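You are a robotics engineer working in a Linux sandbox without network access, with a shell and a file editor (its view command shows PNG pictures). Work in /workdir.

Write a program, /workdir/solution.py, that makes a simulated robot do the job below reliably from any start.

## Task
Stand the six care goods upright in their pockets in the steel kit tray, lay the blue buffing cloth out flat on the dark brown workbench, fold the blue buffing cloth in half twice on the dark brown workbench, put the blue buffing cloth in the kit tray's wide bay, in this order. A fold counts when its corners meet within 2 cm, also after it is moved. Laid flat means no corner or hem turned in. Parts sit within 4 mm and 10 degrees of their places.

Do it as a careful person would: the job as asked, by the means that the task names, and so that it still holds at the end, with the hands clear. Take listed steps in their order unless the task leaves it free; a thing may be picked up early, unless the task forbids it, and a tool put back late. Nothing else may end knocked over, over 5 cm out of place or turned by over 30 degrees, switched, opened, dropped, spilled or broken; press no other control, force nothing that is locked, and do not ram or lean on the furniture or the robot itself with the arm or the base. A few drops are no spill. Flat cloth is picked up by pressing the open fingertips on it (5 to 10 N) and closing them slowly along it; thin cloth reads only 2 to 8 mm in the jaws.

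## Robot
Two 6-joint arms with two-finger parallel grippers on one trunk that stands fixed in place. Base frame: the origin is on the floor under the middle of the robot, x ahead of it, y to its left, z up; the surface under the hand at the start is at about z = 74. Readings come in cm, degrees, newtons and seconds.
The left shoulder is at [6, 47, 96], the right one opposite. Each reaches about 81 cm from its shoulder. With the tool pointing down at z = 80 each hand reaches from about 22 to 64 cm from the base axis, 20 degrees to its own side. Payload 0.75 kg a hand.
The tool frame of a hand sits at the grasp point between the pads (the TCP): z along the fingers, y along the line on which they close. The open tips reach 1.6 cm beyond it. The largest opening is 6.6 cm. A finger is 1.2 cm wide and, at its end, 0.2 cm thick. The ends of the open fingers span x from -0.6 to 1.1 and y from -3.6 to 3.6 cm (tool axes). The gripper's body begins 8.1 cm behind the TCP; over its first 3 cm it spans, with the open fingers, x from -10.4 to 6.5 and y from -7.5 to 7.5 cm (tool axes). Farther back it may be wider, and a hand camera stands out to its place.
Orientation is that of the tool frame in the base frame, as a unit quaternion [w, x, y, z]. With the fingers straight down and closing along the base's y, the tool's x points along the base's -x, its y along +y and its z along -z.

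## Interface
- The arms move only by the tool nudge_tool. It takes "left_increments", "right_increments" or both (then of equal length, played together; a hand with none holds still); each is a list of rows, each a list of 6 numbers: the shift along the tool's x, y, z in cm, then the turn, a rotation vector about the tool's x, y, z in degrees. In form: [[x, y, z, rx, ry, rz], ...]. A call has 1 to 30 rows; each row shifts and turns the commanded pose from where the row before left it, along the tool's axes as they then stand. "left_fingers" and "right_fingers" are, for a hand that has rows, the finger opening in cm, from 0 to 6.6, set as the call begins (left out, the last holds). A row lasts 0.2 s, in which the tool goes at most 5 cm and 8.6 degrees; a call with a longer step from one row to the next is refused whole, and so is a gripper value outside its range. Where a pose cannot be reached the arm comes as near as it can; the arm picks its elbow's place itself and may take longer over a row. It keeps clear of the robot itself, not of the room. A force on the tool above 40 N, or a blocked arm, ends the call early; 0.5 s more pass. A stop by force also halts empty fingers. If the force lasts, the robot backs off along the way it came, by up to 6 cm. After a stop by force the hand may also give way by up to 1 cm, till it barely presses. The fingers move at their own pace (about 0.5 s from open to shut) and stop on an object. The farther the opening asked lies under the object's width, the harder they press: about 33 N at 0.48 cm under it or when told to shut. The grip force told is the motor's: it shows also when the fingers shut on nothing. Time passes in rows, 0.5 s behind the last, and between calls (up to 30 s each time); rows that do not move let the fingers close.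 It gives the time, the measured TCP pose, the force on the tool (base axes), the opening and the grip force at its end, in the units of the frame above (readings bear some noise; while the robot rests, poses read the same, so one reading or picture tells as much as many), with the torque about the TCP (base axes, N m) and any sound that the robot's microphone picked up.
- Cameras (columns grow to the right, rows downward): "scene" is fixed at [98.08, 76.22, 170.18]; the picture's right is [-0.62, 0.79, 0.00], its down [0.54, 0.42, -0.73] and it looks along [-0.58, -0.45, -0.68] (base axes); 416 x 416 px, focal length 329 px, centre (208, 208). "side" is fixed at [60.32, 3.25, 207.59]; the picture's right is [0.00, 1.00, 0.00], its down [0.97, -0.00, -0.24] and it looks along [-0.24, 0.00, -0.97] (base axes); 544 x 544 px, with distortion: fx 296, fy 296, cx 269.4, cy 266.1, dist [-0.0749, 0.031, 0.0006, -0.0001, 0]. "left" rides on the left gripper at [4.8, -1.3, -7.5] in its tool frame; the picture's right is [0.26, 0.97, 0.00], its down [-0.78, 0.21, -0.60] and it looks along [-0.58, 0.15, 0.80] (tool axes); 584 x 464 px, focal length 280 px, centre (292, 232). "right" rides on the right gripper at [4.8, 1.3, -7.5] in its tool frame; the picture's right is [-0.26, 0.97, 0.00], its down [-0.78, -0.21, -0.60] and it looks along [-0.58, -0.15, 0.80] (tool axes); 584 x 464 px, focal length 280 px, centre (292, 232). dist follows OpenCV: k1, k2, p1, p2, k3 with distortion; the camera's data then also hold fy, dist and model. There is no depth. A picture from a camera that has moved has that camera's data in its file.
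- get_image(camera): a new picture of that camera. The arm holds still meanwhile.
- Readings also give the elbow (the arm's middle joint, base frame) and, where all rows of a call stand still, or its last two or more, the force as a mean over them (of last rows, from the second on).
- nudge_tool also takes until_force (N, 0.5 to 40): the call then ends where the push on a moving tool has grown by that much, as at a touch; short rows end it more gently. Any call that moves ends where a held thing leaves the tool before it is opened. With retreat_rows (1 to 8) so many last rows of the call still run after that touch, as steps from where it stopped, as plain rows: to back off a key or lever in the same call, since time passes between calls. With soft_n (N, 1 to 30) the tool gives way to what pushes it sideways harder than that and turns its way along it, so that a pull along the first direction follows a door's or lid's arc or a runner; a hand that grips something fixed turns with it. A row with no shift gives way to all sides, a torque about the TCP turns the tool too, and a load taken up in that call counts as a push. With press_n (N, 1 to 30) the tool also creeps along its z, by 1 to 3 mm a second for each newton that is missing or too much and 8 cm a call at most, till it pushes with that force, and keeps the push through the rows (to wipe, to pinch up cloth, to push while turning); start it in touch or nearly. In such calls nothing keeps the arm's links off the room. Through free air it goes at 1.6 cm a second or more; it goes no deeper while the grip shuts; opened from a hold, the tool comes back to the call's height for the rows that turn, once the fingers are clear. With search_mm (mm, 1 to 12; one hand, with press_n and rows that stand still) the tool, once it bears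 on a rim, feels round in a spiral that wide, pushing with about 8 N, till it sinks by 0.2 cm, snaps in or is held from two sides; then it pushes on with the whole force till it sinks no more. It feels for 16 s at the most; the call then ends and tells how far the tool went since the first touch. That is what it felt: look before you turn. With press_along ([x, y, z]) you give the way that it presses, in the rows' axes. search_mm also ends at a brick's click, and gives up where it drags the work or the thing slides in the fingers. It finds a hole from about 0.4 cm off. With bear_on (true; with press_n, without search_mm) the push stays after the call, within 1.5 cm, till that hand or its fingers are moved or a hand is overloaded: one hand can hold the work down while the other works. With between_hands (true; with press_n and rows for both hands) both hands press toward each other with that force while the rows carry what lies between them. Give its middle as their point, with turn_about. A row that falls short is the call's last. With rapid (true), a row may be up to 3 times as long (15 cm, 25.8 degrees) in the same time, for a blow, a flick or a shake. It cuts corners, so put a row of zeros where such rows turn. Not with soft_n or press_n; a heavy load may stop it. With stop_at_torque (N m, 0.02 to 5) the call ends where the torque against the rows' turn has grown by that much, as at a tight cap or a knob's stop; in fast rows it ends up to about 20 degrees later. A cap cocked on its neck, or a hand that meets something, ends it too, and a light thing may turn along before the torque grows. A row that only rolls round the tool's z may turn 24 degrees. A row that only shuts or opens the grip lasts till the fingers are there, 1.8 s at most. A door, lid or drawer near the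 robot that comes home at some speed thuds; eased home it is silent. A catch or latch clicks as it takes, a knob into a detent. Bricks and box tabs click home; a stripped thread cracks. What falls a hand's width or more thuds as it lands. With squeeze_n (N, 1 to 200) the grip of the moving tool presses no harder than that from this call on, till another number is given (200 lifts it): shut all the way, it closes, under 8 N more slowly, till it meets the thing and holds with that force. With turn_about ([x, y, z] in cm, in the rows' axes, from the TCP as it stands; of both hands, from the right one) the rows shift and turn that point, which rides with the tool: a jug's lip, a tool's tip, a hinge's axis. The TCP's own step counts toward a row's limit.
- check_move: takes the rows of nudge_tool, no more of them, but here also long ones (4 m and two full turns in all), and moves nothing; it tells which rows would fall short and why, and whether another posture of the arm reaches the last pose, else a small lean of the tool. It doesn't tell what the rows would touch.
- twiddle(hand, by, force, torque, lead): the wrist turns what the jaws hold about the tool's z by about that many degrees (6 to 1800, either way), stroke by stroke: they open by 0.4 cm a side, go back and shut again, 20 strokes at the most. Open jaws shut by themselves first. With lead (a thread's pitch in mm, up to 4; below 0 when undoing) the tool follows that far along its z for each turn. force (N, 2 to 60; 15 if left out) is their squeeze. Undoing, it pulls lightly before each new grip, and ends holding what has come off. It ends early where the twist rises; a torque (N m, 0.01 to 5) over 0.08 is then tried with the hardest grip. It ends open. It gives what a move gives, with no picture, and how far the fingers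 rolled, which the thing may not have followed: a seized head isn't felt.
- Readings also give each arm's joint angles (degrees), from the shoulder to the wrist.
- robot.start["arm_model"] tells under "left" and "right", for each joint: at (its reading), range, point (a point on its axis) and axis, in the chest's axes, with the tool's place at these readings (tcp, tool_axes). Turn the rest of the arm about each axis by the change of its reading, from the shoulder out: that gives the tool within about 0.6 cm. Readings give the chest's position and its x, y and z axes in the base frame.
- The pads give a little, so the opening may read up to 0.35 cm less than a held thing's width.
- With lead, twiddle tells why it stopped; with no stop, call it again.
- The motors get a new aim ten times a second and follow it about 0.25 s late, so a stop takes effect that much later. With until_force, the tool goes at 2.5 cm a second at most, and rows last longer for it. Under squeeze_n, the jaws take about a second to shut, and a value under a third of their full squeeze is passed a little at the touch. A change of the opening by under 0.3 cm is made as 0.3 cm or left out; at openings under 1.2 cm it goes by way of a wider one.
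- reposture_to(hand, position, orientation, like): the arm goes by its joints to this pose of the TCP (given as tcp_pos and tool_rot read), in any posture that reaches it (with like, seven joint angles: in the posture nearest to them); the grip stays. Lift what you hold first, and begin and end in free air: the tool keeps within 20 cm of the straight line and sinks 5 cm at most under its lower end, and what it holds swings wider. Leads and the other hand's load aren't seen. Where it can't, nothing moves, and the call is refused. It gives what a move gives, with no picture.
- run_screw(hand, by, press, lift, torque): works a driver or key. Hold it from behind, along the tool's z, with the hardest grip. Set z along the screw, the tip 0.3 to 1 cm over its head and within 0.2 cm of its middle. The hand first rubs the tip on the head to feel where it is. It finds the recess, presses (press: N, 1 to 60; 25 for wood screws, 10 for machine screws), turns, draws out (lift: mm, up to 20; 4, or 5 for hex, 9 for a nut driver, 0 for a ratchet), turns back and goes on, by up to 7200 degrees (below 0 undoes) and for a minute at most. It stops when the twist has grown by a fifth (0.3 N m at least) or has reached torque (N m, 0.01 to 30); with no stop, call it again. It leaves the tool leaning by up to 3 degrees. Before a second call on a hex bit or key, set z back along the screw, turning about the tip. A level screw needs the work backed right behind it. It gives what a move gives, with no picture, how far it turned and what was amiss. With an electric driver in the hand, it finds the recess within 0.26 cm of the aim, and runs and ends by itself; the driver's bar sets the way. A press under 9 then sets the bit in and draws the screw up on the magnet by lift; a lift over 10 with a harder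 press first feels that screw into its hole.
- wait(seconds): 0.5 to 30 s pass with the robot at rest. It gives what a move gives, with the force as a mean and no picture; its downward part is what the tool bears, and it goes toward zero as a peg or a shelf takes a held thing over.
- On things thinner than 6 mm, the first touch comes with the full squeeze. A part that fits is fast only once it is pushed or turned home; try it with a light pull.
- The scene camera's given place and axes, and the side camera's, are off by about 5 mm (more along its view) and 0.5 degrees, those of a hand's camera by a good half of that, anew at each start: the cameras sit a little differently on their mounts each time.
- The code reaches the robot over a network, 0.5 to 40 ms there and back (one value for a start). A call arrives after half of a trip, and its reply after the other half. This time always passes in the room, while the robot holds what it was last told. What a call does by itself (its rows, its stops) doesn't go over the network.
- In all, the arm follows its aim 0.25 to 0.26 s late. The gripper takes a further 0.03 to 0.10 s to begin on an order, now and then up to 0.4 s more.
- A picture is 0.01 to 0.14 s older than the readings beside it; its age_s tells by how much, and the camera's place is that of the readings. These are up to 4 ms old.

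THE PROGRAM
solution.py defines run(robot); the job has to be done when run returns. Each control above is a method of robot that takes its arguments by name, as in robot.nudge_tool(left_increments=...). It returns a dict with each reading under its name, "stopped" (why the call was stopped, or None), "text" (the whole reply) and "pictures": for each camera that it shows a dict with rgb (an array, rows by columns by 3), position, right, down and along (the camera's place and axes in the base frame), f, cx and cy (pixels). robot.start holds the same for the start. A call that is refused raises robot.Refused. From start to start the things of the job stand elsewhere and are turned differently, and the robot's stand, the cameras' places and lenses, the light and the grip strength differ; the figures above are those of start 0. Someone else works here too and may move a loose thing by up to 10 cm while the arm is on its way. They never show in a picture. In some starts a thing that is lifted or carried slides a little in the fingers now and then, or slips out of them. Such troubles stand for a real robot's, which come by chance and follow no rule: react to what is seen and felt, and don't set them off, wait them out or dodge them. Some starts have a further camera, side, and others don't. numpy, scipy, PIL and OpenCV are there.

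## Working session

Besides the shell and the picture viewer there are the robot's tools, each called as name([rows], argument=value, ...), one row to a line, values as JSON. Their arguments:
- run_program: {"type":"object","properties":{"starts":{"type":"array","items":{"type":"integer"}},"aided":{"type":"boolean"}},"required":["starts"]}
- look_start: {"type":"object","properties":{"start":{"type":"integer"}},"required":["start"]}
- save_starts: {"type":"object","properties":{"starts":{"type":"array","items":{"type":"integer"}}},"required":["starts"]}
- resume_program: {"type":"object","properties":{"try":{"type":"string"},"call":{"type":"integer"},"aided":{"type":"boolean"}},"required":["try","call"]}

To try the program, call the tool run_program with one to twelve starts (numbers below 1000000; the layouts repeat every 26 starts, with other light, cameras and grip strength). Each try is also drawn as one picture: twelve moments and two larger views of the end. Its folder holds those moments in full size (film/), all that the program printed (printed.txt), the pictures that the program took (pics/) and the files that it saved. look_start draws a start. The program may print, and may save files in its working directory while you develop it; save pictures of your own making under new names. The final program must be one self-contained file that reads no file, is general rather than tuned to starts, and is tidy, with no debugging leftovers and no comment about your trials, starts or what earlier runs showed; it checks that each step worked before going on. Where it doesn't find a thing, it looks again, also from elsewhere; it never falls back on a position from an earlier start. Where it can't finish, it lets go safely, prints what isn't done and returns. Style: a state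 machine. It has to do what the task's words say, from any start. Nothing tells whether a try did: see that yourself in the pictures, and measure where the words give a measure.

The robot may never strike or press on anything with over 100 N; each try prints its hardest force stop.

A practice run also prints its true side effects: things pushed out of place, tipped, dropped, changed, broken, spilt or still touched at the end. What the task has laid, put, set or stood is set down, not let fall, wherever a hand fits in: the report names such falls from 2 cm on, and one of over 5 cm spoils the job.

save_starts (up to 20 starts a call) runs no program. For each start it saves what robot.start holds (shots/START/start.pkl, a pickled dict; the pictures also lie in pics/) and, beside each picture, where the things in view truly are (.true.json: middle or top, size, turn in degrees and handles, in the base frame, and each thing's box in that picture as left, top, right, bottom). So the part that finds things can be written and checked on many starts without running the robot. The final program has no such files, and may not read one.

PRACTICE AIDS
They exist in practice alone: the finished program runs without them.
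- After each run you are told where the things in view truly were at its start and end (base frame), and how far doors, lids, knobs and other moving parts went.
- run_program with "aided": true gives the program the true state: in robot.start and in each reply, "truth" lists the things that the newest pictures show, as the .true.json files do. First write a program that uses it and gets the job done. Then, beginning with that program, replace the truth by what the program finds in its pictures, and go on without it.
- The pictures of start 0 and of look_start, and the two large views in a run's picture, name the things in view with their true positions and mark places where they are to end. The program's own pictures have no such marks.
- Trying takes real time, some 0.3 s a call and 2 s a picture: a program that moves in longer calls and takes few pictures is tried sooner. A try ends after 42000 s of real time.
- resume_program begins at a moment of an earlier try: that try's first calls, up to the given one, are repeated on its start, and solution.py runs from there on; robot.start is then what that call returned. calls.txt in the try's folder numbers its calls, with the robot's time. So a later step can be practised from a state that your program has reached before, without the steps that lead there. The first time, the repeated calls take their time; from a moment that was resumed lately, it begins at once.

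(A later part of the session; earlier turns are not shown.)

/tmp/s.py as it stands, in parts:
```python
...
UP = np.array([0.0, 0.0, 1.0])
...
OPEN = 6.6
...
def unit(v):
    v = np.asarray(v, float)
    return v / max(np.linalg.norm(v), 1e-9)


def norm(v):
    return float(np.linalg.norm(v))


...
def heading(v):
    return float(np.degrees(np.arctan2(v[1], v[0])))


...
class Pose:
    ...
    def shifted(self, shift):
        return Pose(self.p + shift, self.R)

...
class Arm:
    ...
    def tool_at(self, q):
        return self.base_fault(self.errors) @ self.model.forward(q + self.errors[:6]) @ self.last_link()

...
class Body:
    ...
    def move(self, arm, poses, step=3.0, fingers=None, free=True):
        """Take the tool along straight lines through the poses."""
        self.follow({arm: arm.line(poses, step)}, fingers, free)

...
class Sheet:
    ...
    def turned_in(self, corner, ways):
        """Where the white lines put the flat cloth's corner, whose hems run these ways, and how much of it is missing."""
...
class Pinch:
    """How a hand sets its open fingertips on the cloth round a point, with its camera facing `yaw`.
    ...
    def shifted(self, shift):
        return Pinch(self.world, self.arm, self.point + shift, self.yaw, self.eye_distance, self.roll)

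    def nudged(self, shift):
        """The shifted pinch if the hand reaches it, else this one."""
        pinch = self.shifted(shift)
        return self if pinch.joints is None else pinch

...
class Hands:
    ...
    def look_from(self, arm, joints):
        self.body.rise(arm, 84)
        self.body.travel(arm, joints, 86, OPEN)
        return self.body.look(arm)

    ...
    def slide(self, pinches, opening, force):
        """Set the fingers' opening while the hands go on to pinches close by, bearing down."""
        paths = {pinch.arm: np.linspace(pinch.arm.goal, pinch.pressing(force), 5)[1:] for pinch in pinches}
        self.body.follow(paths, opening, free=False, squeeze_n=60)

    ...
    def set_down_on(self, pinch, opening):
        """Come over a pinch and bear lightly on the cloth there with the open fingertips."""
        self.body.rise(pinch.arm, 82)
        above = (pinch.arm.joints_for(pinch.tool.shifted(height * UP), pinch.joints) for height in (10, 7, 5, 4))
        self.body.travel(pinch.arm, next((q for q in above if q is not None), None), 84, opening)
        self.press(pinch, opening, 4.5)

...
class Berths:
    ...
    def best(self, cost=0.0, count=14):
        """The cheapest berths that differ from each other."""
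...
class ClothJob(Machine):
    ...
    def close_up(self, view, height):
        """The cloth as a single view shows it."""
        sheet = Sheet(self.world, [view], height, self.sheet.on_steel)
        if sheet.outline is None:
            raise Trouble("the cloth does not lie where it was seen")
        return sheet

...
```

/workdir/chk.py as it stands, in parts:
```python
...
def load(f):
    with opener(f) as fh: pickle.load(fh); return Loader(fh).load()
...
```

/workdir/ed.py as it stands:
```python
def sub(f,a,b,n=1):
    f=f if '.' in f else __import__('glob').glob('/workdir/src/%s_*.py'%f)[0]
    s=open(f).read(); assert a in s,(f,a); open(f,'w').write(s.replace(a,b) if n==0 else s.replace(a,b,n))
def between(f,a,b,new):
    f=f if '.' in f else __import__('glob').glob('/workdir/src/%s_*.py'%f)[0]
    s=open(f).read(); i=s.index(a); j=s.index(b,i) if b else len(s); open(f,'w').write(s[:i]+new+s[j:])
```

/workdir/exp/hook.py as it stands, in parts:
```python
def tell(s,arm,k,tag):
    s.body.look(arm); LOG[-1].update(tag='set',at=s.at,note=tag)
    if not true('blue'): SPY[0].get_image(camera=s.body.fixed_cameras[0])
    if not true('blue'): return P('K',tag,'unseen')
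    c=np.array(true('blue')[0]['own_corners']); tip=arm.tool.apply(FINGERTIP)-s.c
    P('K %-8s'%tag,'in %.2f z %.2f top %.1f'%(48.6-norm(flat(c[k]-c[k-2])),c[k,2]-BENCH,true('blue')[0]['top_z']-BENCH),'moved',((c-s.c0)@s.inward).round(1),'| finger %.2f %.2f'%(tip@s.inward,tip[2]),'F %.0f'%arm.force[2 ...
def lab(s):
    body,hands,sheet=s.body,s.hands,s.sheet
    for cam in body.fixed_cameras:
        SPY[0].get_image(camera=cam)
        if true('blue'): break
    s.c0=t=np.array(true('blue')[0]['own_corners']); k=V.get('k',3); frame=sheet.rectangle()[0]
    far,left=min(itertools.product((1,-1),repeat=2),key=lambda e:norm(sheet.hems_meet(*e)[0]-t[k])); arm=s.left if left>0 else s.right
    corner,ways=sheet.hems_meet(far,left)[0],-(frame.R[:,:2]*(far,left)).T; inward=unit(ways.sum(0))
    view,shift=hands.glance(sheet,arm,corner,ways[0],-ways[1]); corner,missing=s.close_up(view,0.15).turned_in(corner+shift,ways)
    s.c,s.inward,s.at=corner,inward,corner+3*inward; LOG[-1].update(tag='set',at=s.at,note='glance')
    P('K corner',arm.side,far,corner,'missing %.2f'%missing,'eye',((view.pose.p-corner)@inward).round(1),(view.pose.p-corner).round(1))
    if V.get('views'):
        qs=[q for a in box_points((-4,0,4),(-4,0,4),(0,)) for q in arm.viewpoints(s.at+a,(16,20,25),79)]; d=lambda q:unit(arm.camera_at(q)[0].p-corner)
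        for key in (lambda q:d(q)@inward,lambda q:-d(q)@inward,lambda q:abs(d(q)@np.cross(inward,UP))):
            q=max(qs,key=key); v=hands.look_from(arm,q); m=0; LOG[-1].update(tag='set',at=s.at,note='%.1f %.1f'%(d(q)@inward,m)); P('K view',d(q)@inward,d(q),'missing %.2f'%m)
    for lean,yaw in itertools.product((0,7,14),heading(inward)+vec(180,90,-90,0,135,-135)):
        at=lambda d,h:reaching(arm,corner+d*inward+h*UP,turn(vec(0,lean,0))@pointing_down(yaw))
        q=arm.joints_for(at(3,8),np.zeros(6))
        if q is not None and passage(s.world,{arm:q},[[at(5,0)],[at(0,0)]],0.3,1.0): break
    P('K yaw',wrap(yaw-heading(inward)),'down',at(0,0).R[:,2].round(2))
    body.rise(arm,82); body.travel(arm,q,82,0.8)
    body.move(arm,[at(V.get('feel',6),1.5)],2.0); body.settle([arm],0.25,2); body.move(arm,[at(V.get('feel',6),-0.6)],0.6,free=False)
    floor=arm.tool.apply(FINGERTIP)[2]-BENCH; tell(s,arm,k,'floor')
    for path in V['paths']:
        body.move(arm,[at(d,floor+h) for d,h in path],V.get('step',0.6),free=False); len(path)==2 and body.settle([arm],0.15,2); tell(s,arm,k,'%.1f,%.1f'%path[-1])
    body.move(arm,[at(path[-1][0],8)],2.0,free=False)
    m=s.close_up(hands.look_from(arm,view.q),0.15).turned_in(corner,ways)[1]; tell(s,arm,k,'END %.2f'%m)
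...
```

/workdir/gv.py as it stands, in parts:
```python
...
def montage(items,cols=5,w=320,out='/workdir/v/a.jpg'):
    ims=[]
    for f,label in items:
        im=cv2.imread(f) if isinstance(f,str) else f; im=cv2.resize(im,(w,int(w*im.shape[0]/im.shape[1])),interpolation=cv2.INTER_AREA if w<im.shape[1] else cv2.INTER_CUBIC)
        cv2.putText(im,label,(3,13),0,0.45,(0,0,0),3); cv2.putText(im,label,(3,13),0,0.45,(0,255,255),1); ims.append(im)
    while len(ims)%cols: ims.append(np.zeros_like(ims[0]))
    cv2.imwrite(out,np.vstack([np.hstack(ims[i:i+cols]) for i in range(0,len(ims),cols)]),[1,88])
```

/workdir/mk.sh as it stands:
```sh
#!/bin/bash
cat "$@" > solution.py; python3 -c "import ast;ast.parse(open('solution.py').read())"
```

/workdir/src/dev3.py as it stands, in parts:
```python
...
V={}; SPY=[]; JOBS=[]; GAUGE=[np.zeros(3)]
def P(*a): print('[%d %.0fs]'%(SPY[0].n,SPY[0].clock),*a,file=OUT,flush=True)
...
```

resume_program(try="175_start45", call=268, aided=true)

```text
start 45: the program ran to its end; ended at 530 s after 29 calls; force stops 0; side effects: none; picture: runs/213_start45/film.png
truly, at the start (base frame, cm): steel kit tray middle [40.2, 51.8, 75.4], turned -93.0 degrees; polish bottle middle [73.3, 45.3, 78.4], turned -44.0 degrees; wax jar middle [72.1, 26.5, 76.0], turned -77.0 degrees; buffing bar middle [66.7, 35.7, 77.1], turned 160.0 degrees; buffing bar middle [64.7, 47.3, 77.1], turned -65.0 degrees; scouring block middle [51.5, 22.5, 76.3], turned 120.0 degrees; hand brush middle [60.3, 36.0, 76.5], turned 122.0 degrees; blue buffing cloth middle [42.1, 9.2, 76.1], its own corners [[46.5, 6.1, 74.1], [54.8, 12.2, 74.1], [49.7, 6.5, 76.9], [30.6, 6.1, 74.2]], 19% lying open; dark brown workbench top [60.0, -10.5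, 74.0], turned -90.0 degrees; kit tray's wide bay top [40.0, 48.3, 74.4], turned -93.0 degrees
truly, at the end (base frame, cm): steel kit tray middle [40.2, 51.8, 75.4], turned -93.0 degrees; polish bottle middle [73.3, 45.3, 78.4], turned -44.0 degrees; wax jar middle [72.1, 26.5, 76.0], turned -77.0 degrees; buffing bar middle [66.7, 35.7, 77.1], turned 160.0 degrees; buffing bar middle [64.7, 47.3, 77.1], turned -65.0 degrees; scouring block middle [51.5, 22.5, 76.3], turned 120.0 degrees; hand brush middle [60.3, 36.0, 76.5], turned 122.0 degrees; blue buffing cloth middle [43.9, -2.1, 74.2], its own corners [[57.5, -22.6, 74.5], [28.3, -20.7, 75.1], [30.8, 18.3, 74.6], [57.6, 15.1, 75.3]], 98% lying open; dark brown workbench top [60.0, -10.5, 74.0], turned -90.0 degrees; kit tray's wide bay top [40.0, 48.3, 74.4], turned -93.0 degrees; sleeve nut middle [72.8, -12.5, 76.3], turned 36.0 degrees; sleeve nut middle [74.6, -11.7, 76.4], turned -83.0 degrees; washer middle [70.8, -14.7, 76.0], turned -90.0 degrees; sleeve nut middle [76.8, -10.6, 76.3], turned -16.0 degrees; sleeve nut middle [89.0, 22.6, 93.5], turned -90.0 degrees; sleeve nut middle [89.0, 22.6, 82.7], turned -90.0 degrees
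```

```bash
cd /workdir && grep -h "K \|TROUBLE\|real" runs/21[23]_*/out.txt | cut -c1-150; S=230 W=6 N=8 python3 zv.py set 212 213
```

```text
[272 500s] K corner left 1 [59.43 18.11 74.  ] missing 2.26 eye 2.9 [-3.3 -0.8 22.2]
[274 505s] K view 0.8433097212602062 [-0.74 -0.44  0.51] missing 0.00
[277 512s] K view -0.5252797033888055 [0.07 0.69 0.72] missing 0.00
[280 514s] K view -0.08765107403312199 [-0.49  0.65  0.58] missing 0.00
[280 514s] K yaw -180.0 down [ 0.17 -0.09 -0.98]
[286 524s] K floor    in 2.70 z 1.30 top 1.3 moved [-0.1 -0.1 -0.6  0. ] | finger 5.93 0.27 F 7
[290 528s] K 5.5,0.6  in 2.72 z 1.30 top 1.3 moved [-0.1 -0.1 -0.6  0.1] | finger 5.41 0.53 F -2
[292 529s] K 3.3,0.6  in 2.51 z 1.30 top 1.3 moved [-0.1 -0.1 -0.6 -0.1] | finger 3.18 1.22 F -0
[294 530s] K 2.3,0.6  in 1.58 z 0.80 top 1.1 moved [-0.1 -0.1 -0.6 -1. ] | finger 2.27 0.99 F 0
[296 531s] K 1.3,0.6  in 1.36 z 0.30 top 1.1 moved [-0.1 -0.1 -0.6 -1.2] | finger 1.35 0.52 F -2
[298 532s] K 0.3,0.6  in 2.01 z 1.20 top 1.2 moved [-0.1 -0.1 -0.6 -0.6] | finger 0.43 0.53 F -2
[300 533s] K 0.3,-0.5 in 2.01 z 1.20 top 1.2 moved [-0.1 -0.1 -0.6 -0.6] | finger 0.32 0.22 F 4
[305 541s] K END 2.02 in 2.01 z 1.20 top 1.2 moved [-0.1 -0.1 -0.6 -0.6] | finger 4.41 13.45 F 1
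[305 541s] real 876.1854069232941
[272 500s] K corner left 1 [59.42 18.13 74.  ] missing 2.26 eye 2.9 [-3.2 -0.9 22.2]
[272 500s] K yaw -180.0 down [ 0.17 -0.09 -0.98]
[278 511s] K floor    in 2.71 z 1.30 top 1.3 moved [-0.1 -0.1 -0.6  0. ] | finger 5.95 0.25 F 5
[282 514s] K 5.5,0.6  in 2.75 z 1.30 top 1.3 moved [-0.1 -0.1 -0.6  0.1] | finger 5.50 0.43 F -2
[284 516s] K 2.6,0.6  in 1.62 z 1.10 top 1.1 moved [-0.  -0.1 -0.6 -1. ] | finger 2.63 0.84 F 0
[286 517s] K 1.8,1.2  in 2.34 z 1.30 top 1.3 moved [-0.  -0.1 -0.6 -0.3] | finger 1.72 1.89 F -1
[288 518s] K 0.8,1.2  in 2.34 z 1.30 top 1.3 moved [-0.  -0.1 -0.6 -0.3] | finger 0.65 1.59 F -0
[290 519s] K -0.4,0.5 in 2.34 z 1.30 top 1.3 moved [-0.  -0.1 -0.6 -0.3] | finger -0.36 0.95 F 1
[292 521s] K 0.4,-0.5 in 2.34 z 1.30 top 1.3 moved [-0.  -0.1 -0.6 -0.3] | finger 0.48 0.20 F 1
[297 530s] K END 2.27 in 2.34 z 1.30 top 1.3 moved [-0.  -0.1 -0.6 -0.3] | finger 4.38 13.56 F 1
[297 530s] real 46.266769886016846
```

View /workdir/v/b.jpg

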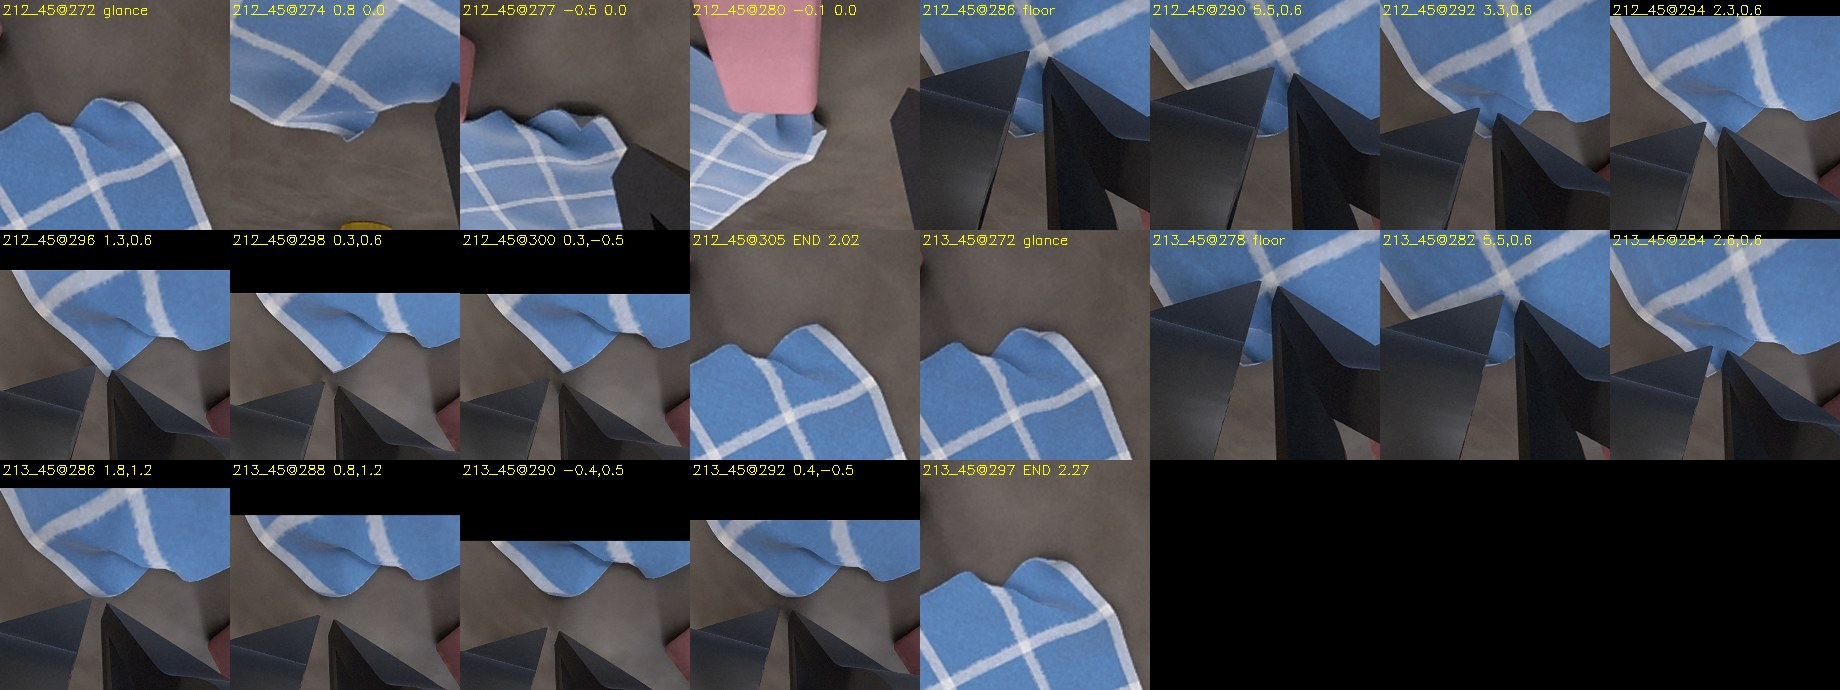

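```bash
cd /workdir && python3 - <<'E'
from ed import *
f='exp/hook.py'
sub(f,"    for lean,yaw in itertools","""    for a,b,force in V.get('parts',()):
        a,b=corner+a@ways,corner+b@ways
        pinch=min([Pinch(s.world,arm,(a+b)/2,heading(a-b)+f,roll=r) for f in(90,-90) for r in (0,)],key=lambda p:(p.joints is None,p.lean)); P('K lean',pinch.lean,pinch.joints is not None)
        if pinch.joints is None: continue
        o=norm(a-b); hands.set_down_on(pinch,o); hands.slide([pinch],None,force); tell(s,arm,k,'set')
        hands.slide([pinch.nudged(unit(a-b)*(OPEN-o)/2)],OPEN,force); tell(s,arm,k,'o%.1f g%.0f'%(arm.opening,SPY[0].last[arm.side+'_gripper_force']))
        body.move(arm,[arm.tool_at(arm.goal).shifted(4*UP)],1.5,free=False); tell(s,arm,k,'up')
    if 'paths' not in V:
        m=s.close_up(hands.look_from(arm,view.q),0.15).turned_in(corner,ways)[1]; return tell(s,arm,k,'END %.2f'%m)
    for lean,yaw in itertools""")
E
cat > variants.txt <<'E'
state='lab',parts=[((2.6,2.8),(6.2,2.4),6),((1.6,1.6),(5.6,1.4),6)]
state='lab',parts=[((2.4,2.9),(5.4,4.6),6),((1.6,1.6),(4.4,4.4),6)]
E
./mk.sh src/[a-k]_*.py src/dev3.py exp/hook.py
```

```text
(no output)
```

resume_program(try="175_start45", call=268, aided=true)

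```text
start 45: the program ran to its end; ended at 537 s after 36 calls; force stops 0; side effects: none; picture: runs/214_start45/film.png
truly, at the start (base frame, cm): steel kit tray middle [40.2, 51.8, 75.4], turned -93.0 degrees; polish bottle middle [73.3, 45.3, 78.4], turned -44.0 degrees; wax jar middle [72.1, 26.5, 76.0], turned -77.0 degrees; buffing bar middle [66.7, 35.7, 77.1], turned 160.0 degrees; buffing bar middle [64.7, 47.3, 77.1], turned -65.0 degrees; scouring block middle [51.5, 22.5, 76.3], turned 120.0 degrees; hand brush middle [60.3, 36.0, 76.5], turned 122.0 degrees; blue buffing cloth middle [42.1, 9.2, 76.1], its own corners [[46.5, 6.1, 74.1], [54.8, 12.2, 74.1], [49.7, 6.5, 76.9], [30.6, 6.1, 74.2]], 19% lying open; dark brown workbench top [60.0, -10.5, 74.0], turned -90.0 degrees; kit tray's wide bay top [40.0, 48.3, 74.4], turned -93.0 degrees
truly, at the end (base frame, cm): steel kit tray middle [40.2, 51.8, 75.4], turned -93.0 degrees; polish bottle middle [73.3, 45.3, 78.4], turned -44.0 degrees; wax jar middle [72.1, 26.5, 76.0], turned -77.0 degrees; buffing bar middle [66.7, 35.7, 77.1], turned 160.0 degrees; buffing bar middle [64.7, 47.3, 77.1], turned -65.0 degrees; scouring block middle [51.5, 22.5, 76.3], turned 120.0 degrees; hand brush middle [60.3, 36.0, 76.5], turned 122.0 degrees; blue buffing cloth middle [43.7, -2.2, 74.2], its own corners [[57.5, -22.5, 74.6], [28.3, -20.8, 75.1], [30.4, 18.1, 74.6], [58.9, 15.0, 75.3]], 98% lying open; dark brown workbench top [60.0, -10.5, 74.0], turned -90.0 degrees; kit tray's wide bay top [40.0, 48.3, 74.4], turned -93.0 degrees; sleeve nut middle [72.8, -12.5, 76.3], turned 36.0 degrees; sleeve nut middle [74.6, -11.7, 76.4], turned -83.0 degrees; washer middle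 [70.8, -14.7, 76.0], turned -90.0 degrees; sleeve nut middle [76.8, -10.6, 76.3], turned -16.0 degrees; sleeve nut middle [89.0, 22.6, 93.5], turned -90.0 degrees; sleeve nut middle [89.0, 22.6, 82.7], turned -90.0 degrees
```

resume_program(try="175_start45", call=268, aided=true)

```text
start 45: the program ran to its end; ended at 540 s after 37 calls; force stops 0; side effects: none; picture: runs/215_start45/film.png
truly, at the start (base frame, cm): steel kit tray middle [40.2, 51.8, 75.4], turned -93.0 degrees; polish bottle middle [73.3, 45.3, 78.4], turned -44.0 degrees; wax jar middle [72.1, 26.5, 76.0], turned -77.0 degrees; buffing bar middle [66.7, 35.7, 77.1], turned 160.0 degrees; buffing bar middle [64.7, 47.3, 77.1], turned -65.0 degrees; scouring block middle [51.5, 22.5, 76.3], turned 120.0 degrees; hand brush middle [60.3, 36.0, 76.5], turned 122.0 degrees; blue buffing cloth middle [42.1, 9.2, 76.1], its own corners [[46.5, 6.1, 74.1], [54.8, 12.2, 74.1], [49.7, 6.5, 76.9], [30.6, 6.1, 74.2]], 19% lying open; dark brown workbench top [60.0, -10.5, 74.0], turned -90.0 degrees; kit tray's wide bay top [40.0, 48.3, 74.4], turned -93.0 degrees
truly, at the end (base frame, cm): steel kit tray middle [40.2, 51.8, 75.4], turned -93.0 degrees; polish bottle middle [73.3, 45.3, 78.4], turned -44.0 degrees; wax jar middle [72.1, 26.5, 76.0], turned -77.0 degrees; buffing bar middle [66.7, 35.7, 77.1], turned 160.0 degrees; buffing bar middle [64.7, 47.3, 77.1], turned -65.0 degrees; scouring block middle [51.5, 22.5, 76.3], turned 120.0 degrees; hand brush middle [60.3, 36.0, 76.5], turned 122.0 degrees; blue buffing cloth middle [45.8, -0.2, 74.2], its own corners [[58.5, -21.3, 74.6], [29.4, -18.1, 75.1], [33.4, 20.6, 74.6], [61.3, 16.8, 75.4]],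 99% lying open; dark brown workbench top [60.0, -10.5, 74.0], turned -90.0 degrees; kit tray's wide bay top [40.0, 48.3, 74.4], turned -93.0 degrees; sleeve nut middle [72.8, -12.5, 76.3], turned 36.0 degrees; sleeve nut middle [74.6, -11.7, 76.4], turned -83.0 degrees; washer middle [70.8, -14.7, 76.0], turned -90.0 degrees; sleeve nut middle [76.8, -10.6, 76.3], turned -16.0 degrees; sleeve nut middle [89.0, 22.6, 93.5], turned -90.0 degrees; sleeve nut middle [89.0, 22.6, 82.7], turned -90.0 degrees
```

```bash
cd /workdir && grep -h "K \|TROUBLE\|real" runs/21[45]_*/out.txt | cut -c1-150; S=230 W=6 N=8 python3 zv.py set 214 215
```

```text
[272 500s] K corner left 1 [59.4  18.16 74.  ] missing 2.25 eye 3.0 [-3.3 -0.8 22.1]
[272 500s] K lean 3.0 True
[281 514s] K set      in 2.18 z 1.40 top 1.4 moved [ 0.   0.   0.  -0.4] | finger 4.95 0.27 F 6
[283 515s] K o6.6 g0  in 1.57 z 1.30 top 1.3 moved [-0.1  0.  -0.3 -1.1] | finger 4.45 0.37 F 4
[285 516s] K up       in 1.90 z 1.40 top 1.4 moved [-0.1  0.  -0.3 -0.7] | finger 4.31 3.54 F 0
[285 516s] K lean 4.0 True
[295 525s] K set      in 1.47 z 1.10 top 1.1 moved [-0.1  0.  -0.3 -1.2] | finger 3.58 0.27 F 4
[297 527s] K o6.6 g0  in 1.90 z 1.40 top 1.4 moved [-0.1  0.  -0.2 -0.8] | finger 3.00 0.38 F 3
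[299 528s] K up       in 1.50 z 1.30 top 1.3 moved [-0.1  0.  -0.2 -1.2] | finger 3.13 3.32 F -1
[304 537s] K END 1.00 in 1.50 z 1.30 top 1.3 moved [-0.1  0.  -0.2 -1.2] | finger 4.59 13.53 F -2
[304 537s] real 54.85926270484924
[272 500s] K corner left 1 [59.43 18.14 74.  ] missing 2.26 eye 2.9 [-3.2 -0.8 22.2]
[272 500s] K lean 5.0 True
[282 516s] K set      in 2.32 z 1.10 top 1.1 moved [ 0.   0.   0.  -0.1] | finger 5.39 0.27 F 5
[284 517s] K o6.5 g0  in 0.75 z 1.20 top 1.2 moved [-0.  -0.7 -1.6 -2.7] | finger 4.22 0.31 F 4
[286 518s] K up       in 1.34 z 1.40 top 1.4 moved [-0.1 -0.7 -1.7 -2.1] | finger 3.89 3.36 F -1
[286 518s] K lean 5.0 True
[296 527s] K set      in 1.26 z 1.30 top 1.3 moved [-0.1 -0.7 -1.7 -2.2] | finger 4.21 0.27 F 5
[298 528s] K o6.6 g0  in 0.96 z 1.40 top 1.4 moved [-1.6 -2.7 -4.1 -4.5] | finger 3.00 0.32 F 1
[300 530s] K up       in 1.32 z 1.40 top 1.4 moved [-1.6 -2.7 -4.1 -4.2] | finger 3.00 3.30 F -2
[305 540s] K END -0.20 in 1.32 z 1.40 top 1.4 moved [-1.6 -2.7 -4.1 -4.2] | finger 4.33 13.67 F -1
[305 540s] real 49.54952383041382
```

View /workdir/v/b.jpg

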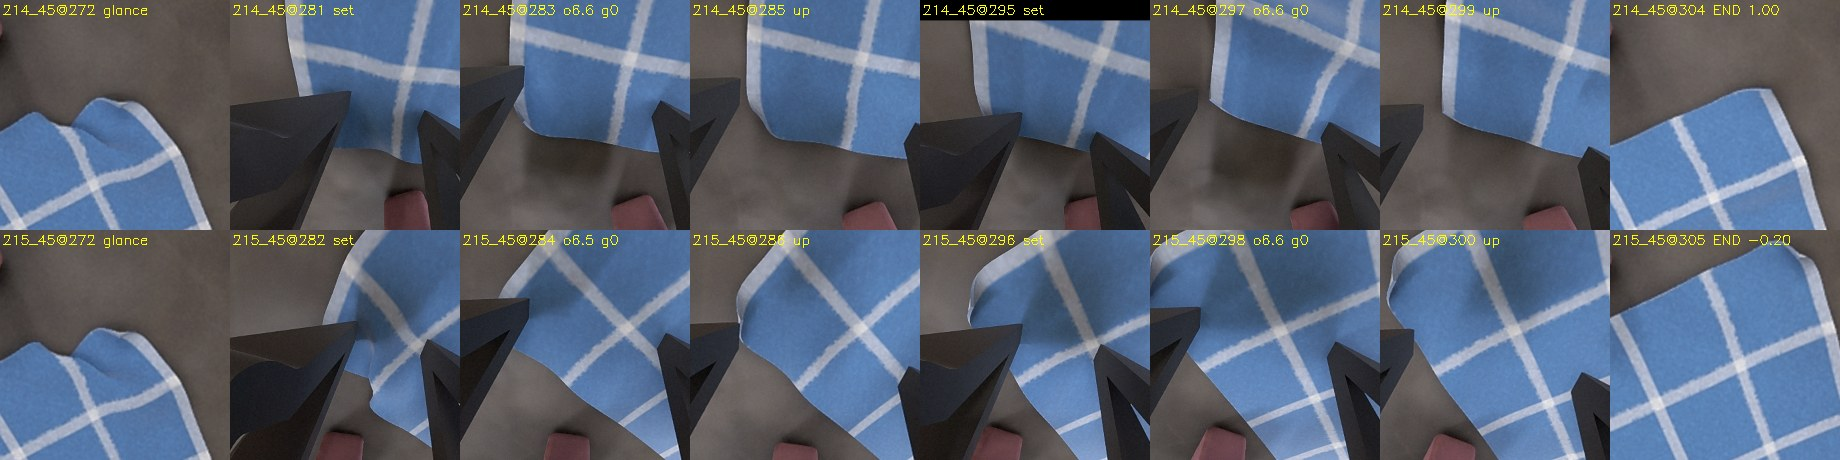

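```bash
cd /workdir && cat > cand.py <<'E'
import sys,pickle,glob,cv2,numpy as np,re
from gv import montage
it=[]
for a in sys.argv[1:]:
    d,n,k=a.split(':'); n=int(n); k=int(k); d='runs/'+d
    l=[l for l in open(d+'/out.txt') if l.startswith('[%d '%n) and 'TRUE decide' in l][0]; c=np.array(eval(re.findall(r'\[\[.*\]\]',l)[0]))[k]; at=np.array([c[0],c[1],74.3])
    L=pickle.load(open(d+'/log.pkl','rb'))['log']; pics=sorted(glob.glob(d+'/pics/*.png'),key=lambda p:int(p.split('/')[-1].split('_')[0])); best=[]
    for s in('left','right'):
        for e,p in zip([e for e in L if e['side']==s][::-1],[p for p in pics if p.endswith('_%s.png'%s)][::-1]):
            if n-12<=e['n']<=n+14:
                v=e['pose'][1].T@(at-e['pose'][0]); u=280*v[:2]/v[2]+(292,232)
                if v[2]>5 and 30<u[0]<550 and 30<u[1]<400: best.append((v[2],p,u))
    z,p,u=min(best,key=lambda b:b[0]); S=230; kk=S/2/(280*6/z)
    it.append((cv2.warpAffine(cv2.imread(p),np.array([[kk,0,S/2-kk*u[0]],[0,kk,S/2-kk*u[1]]]),(S,S),flags=cv2.INTER_CUBIC),a.replace('start','')+' %d,%d'%(c[0],c[1])))
montage(it,7,230)
E
python3 cand.py 179_start44:284:3 179_start44:207:3 202_start73:443:3 202_start73:504:3 170_start8:458:3 182_start102:505:3 180_start28:544:1 202_start71:558:3 170_start19:369:3 181_start64:329:3 123_start20:230:1 180_start28:645:1 179_start44:500:3 179_start44:390:3
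```

```text
Traceback (most recent call last):
  File "/workdir/cand.py", line 13, in <module>
    z,p,u=min(best,key=lambda b:b[0]); S=230; kk=S/2/(280*6/z)
          ~~~^^^^^^^^^^^^^^^^^^^^^^^^
ValueError: min() iterable argument is empty
```

View /workdir/v/a.jpg

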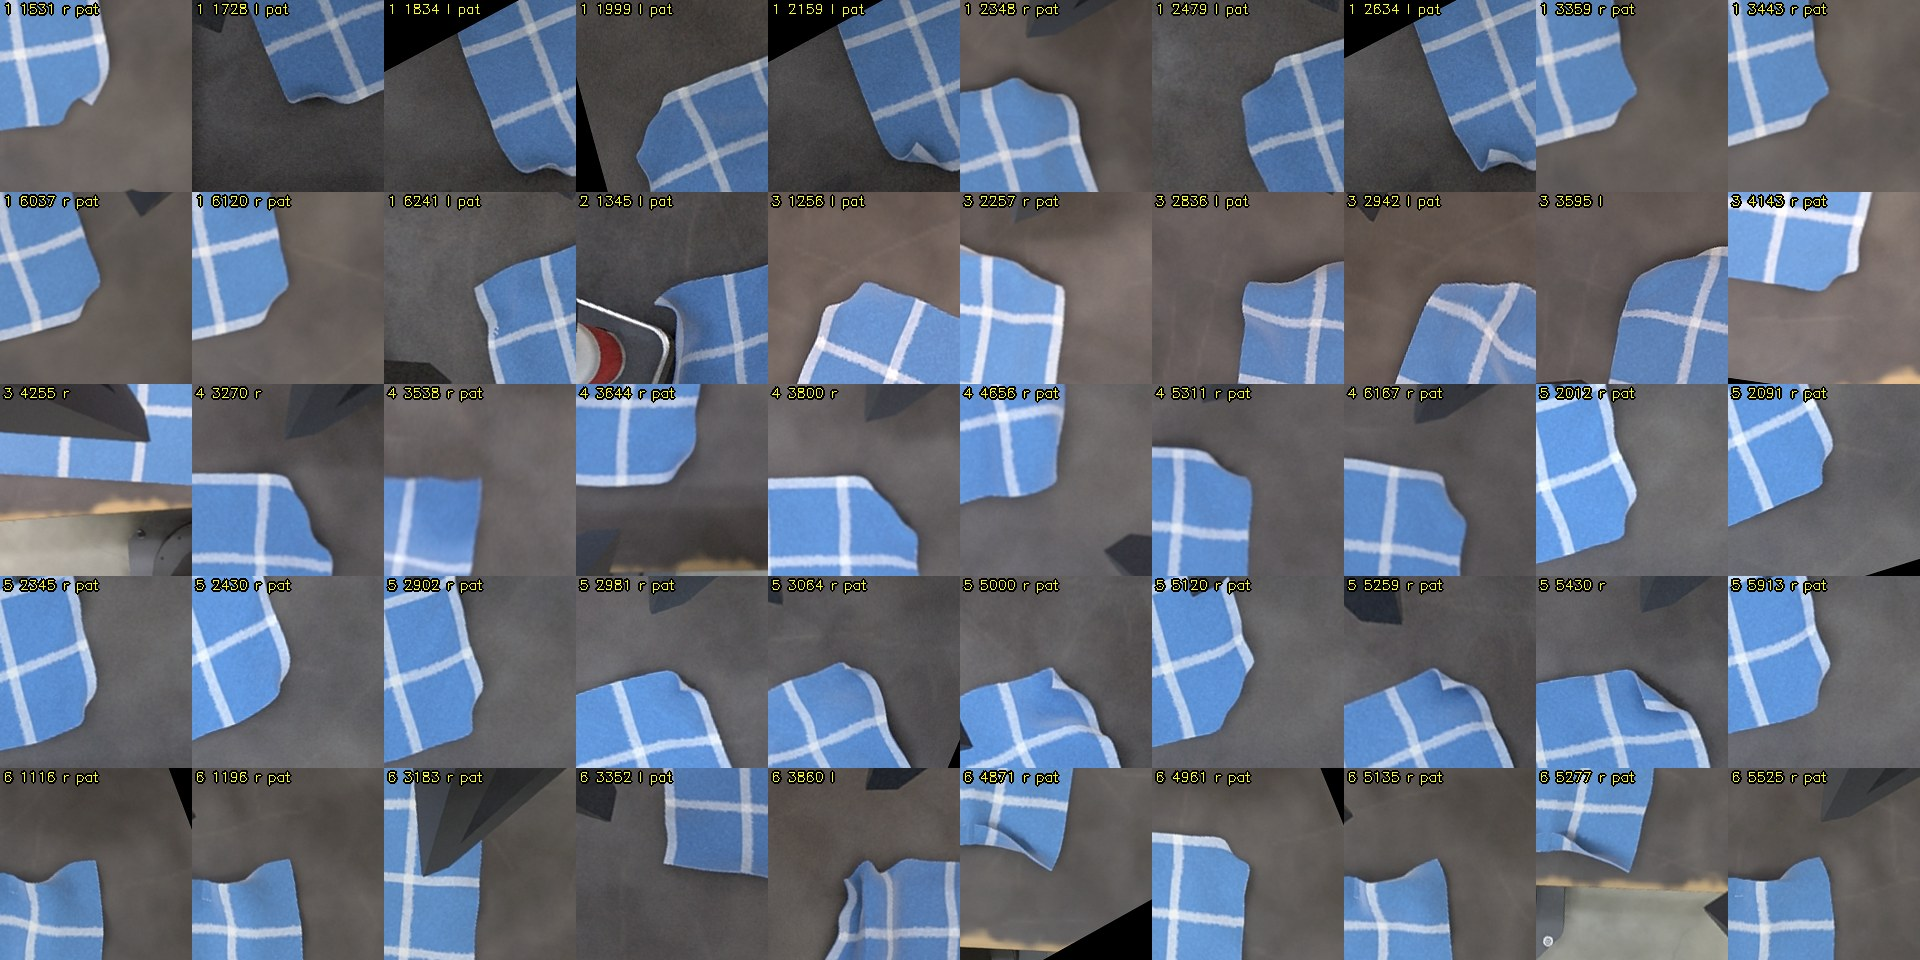

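```bash
cd /workdir && sed -i 's/^    z,p,u=min/    if not best: continue\n    z,p,u=min/' cand.py && python3 cand.py 179_start44:284:3 179_start44:207:3 202_start73:443:3 202_start73:504:3 170_start8:458:3 182_start102:505:3 180_start28:544:1 202_start71:558:3 170_start19:369:3 181_start64:329:3 123_start20:230:1 180_start28:645:1 179_start44:500:3 179_start44:390:3 && echo ok
```

```text
ok
```

View /workdir/v/a.jpg

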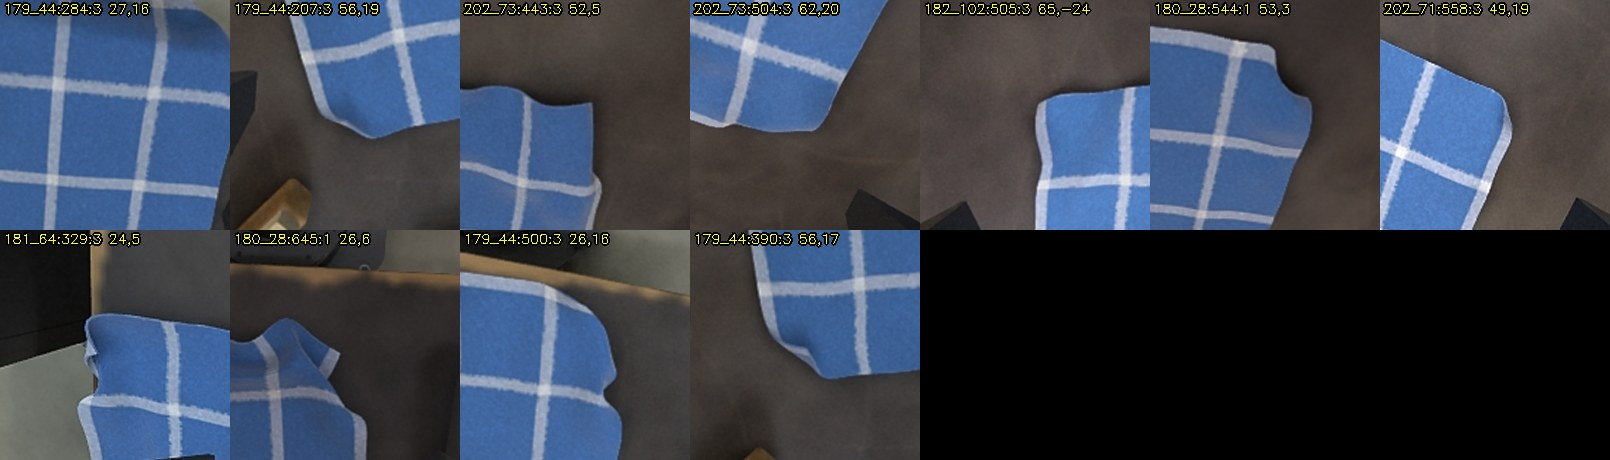

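```bash
cd /workdir && python3 chart.py 1005:3100:5000 1002:400:1400 && cp v/a.jpg v/c.jpg && python3 chart.py 1006:1250:3100 1004:2800:4600
```

```text
(no output)
```

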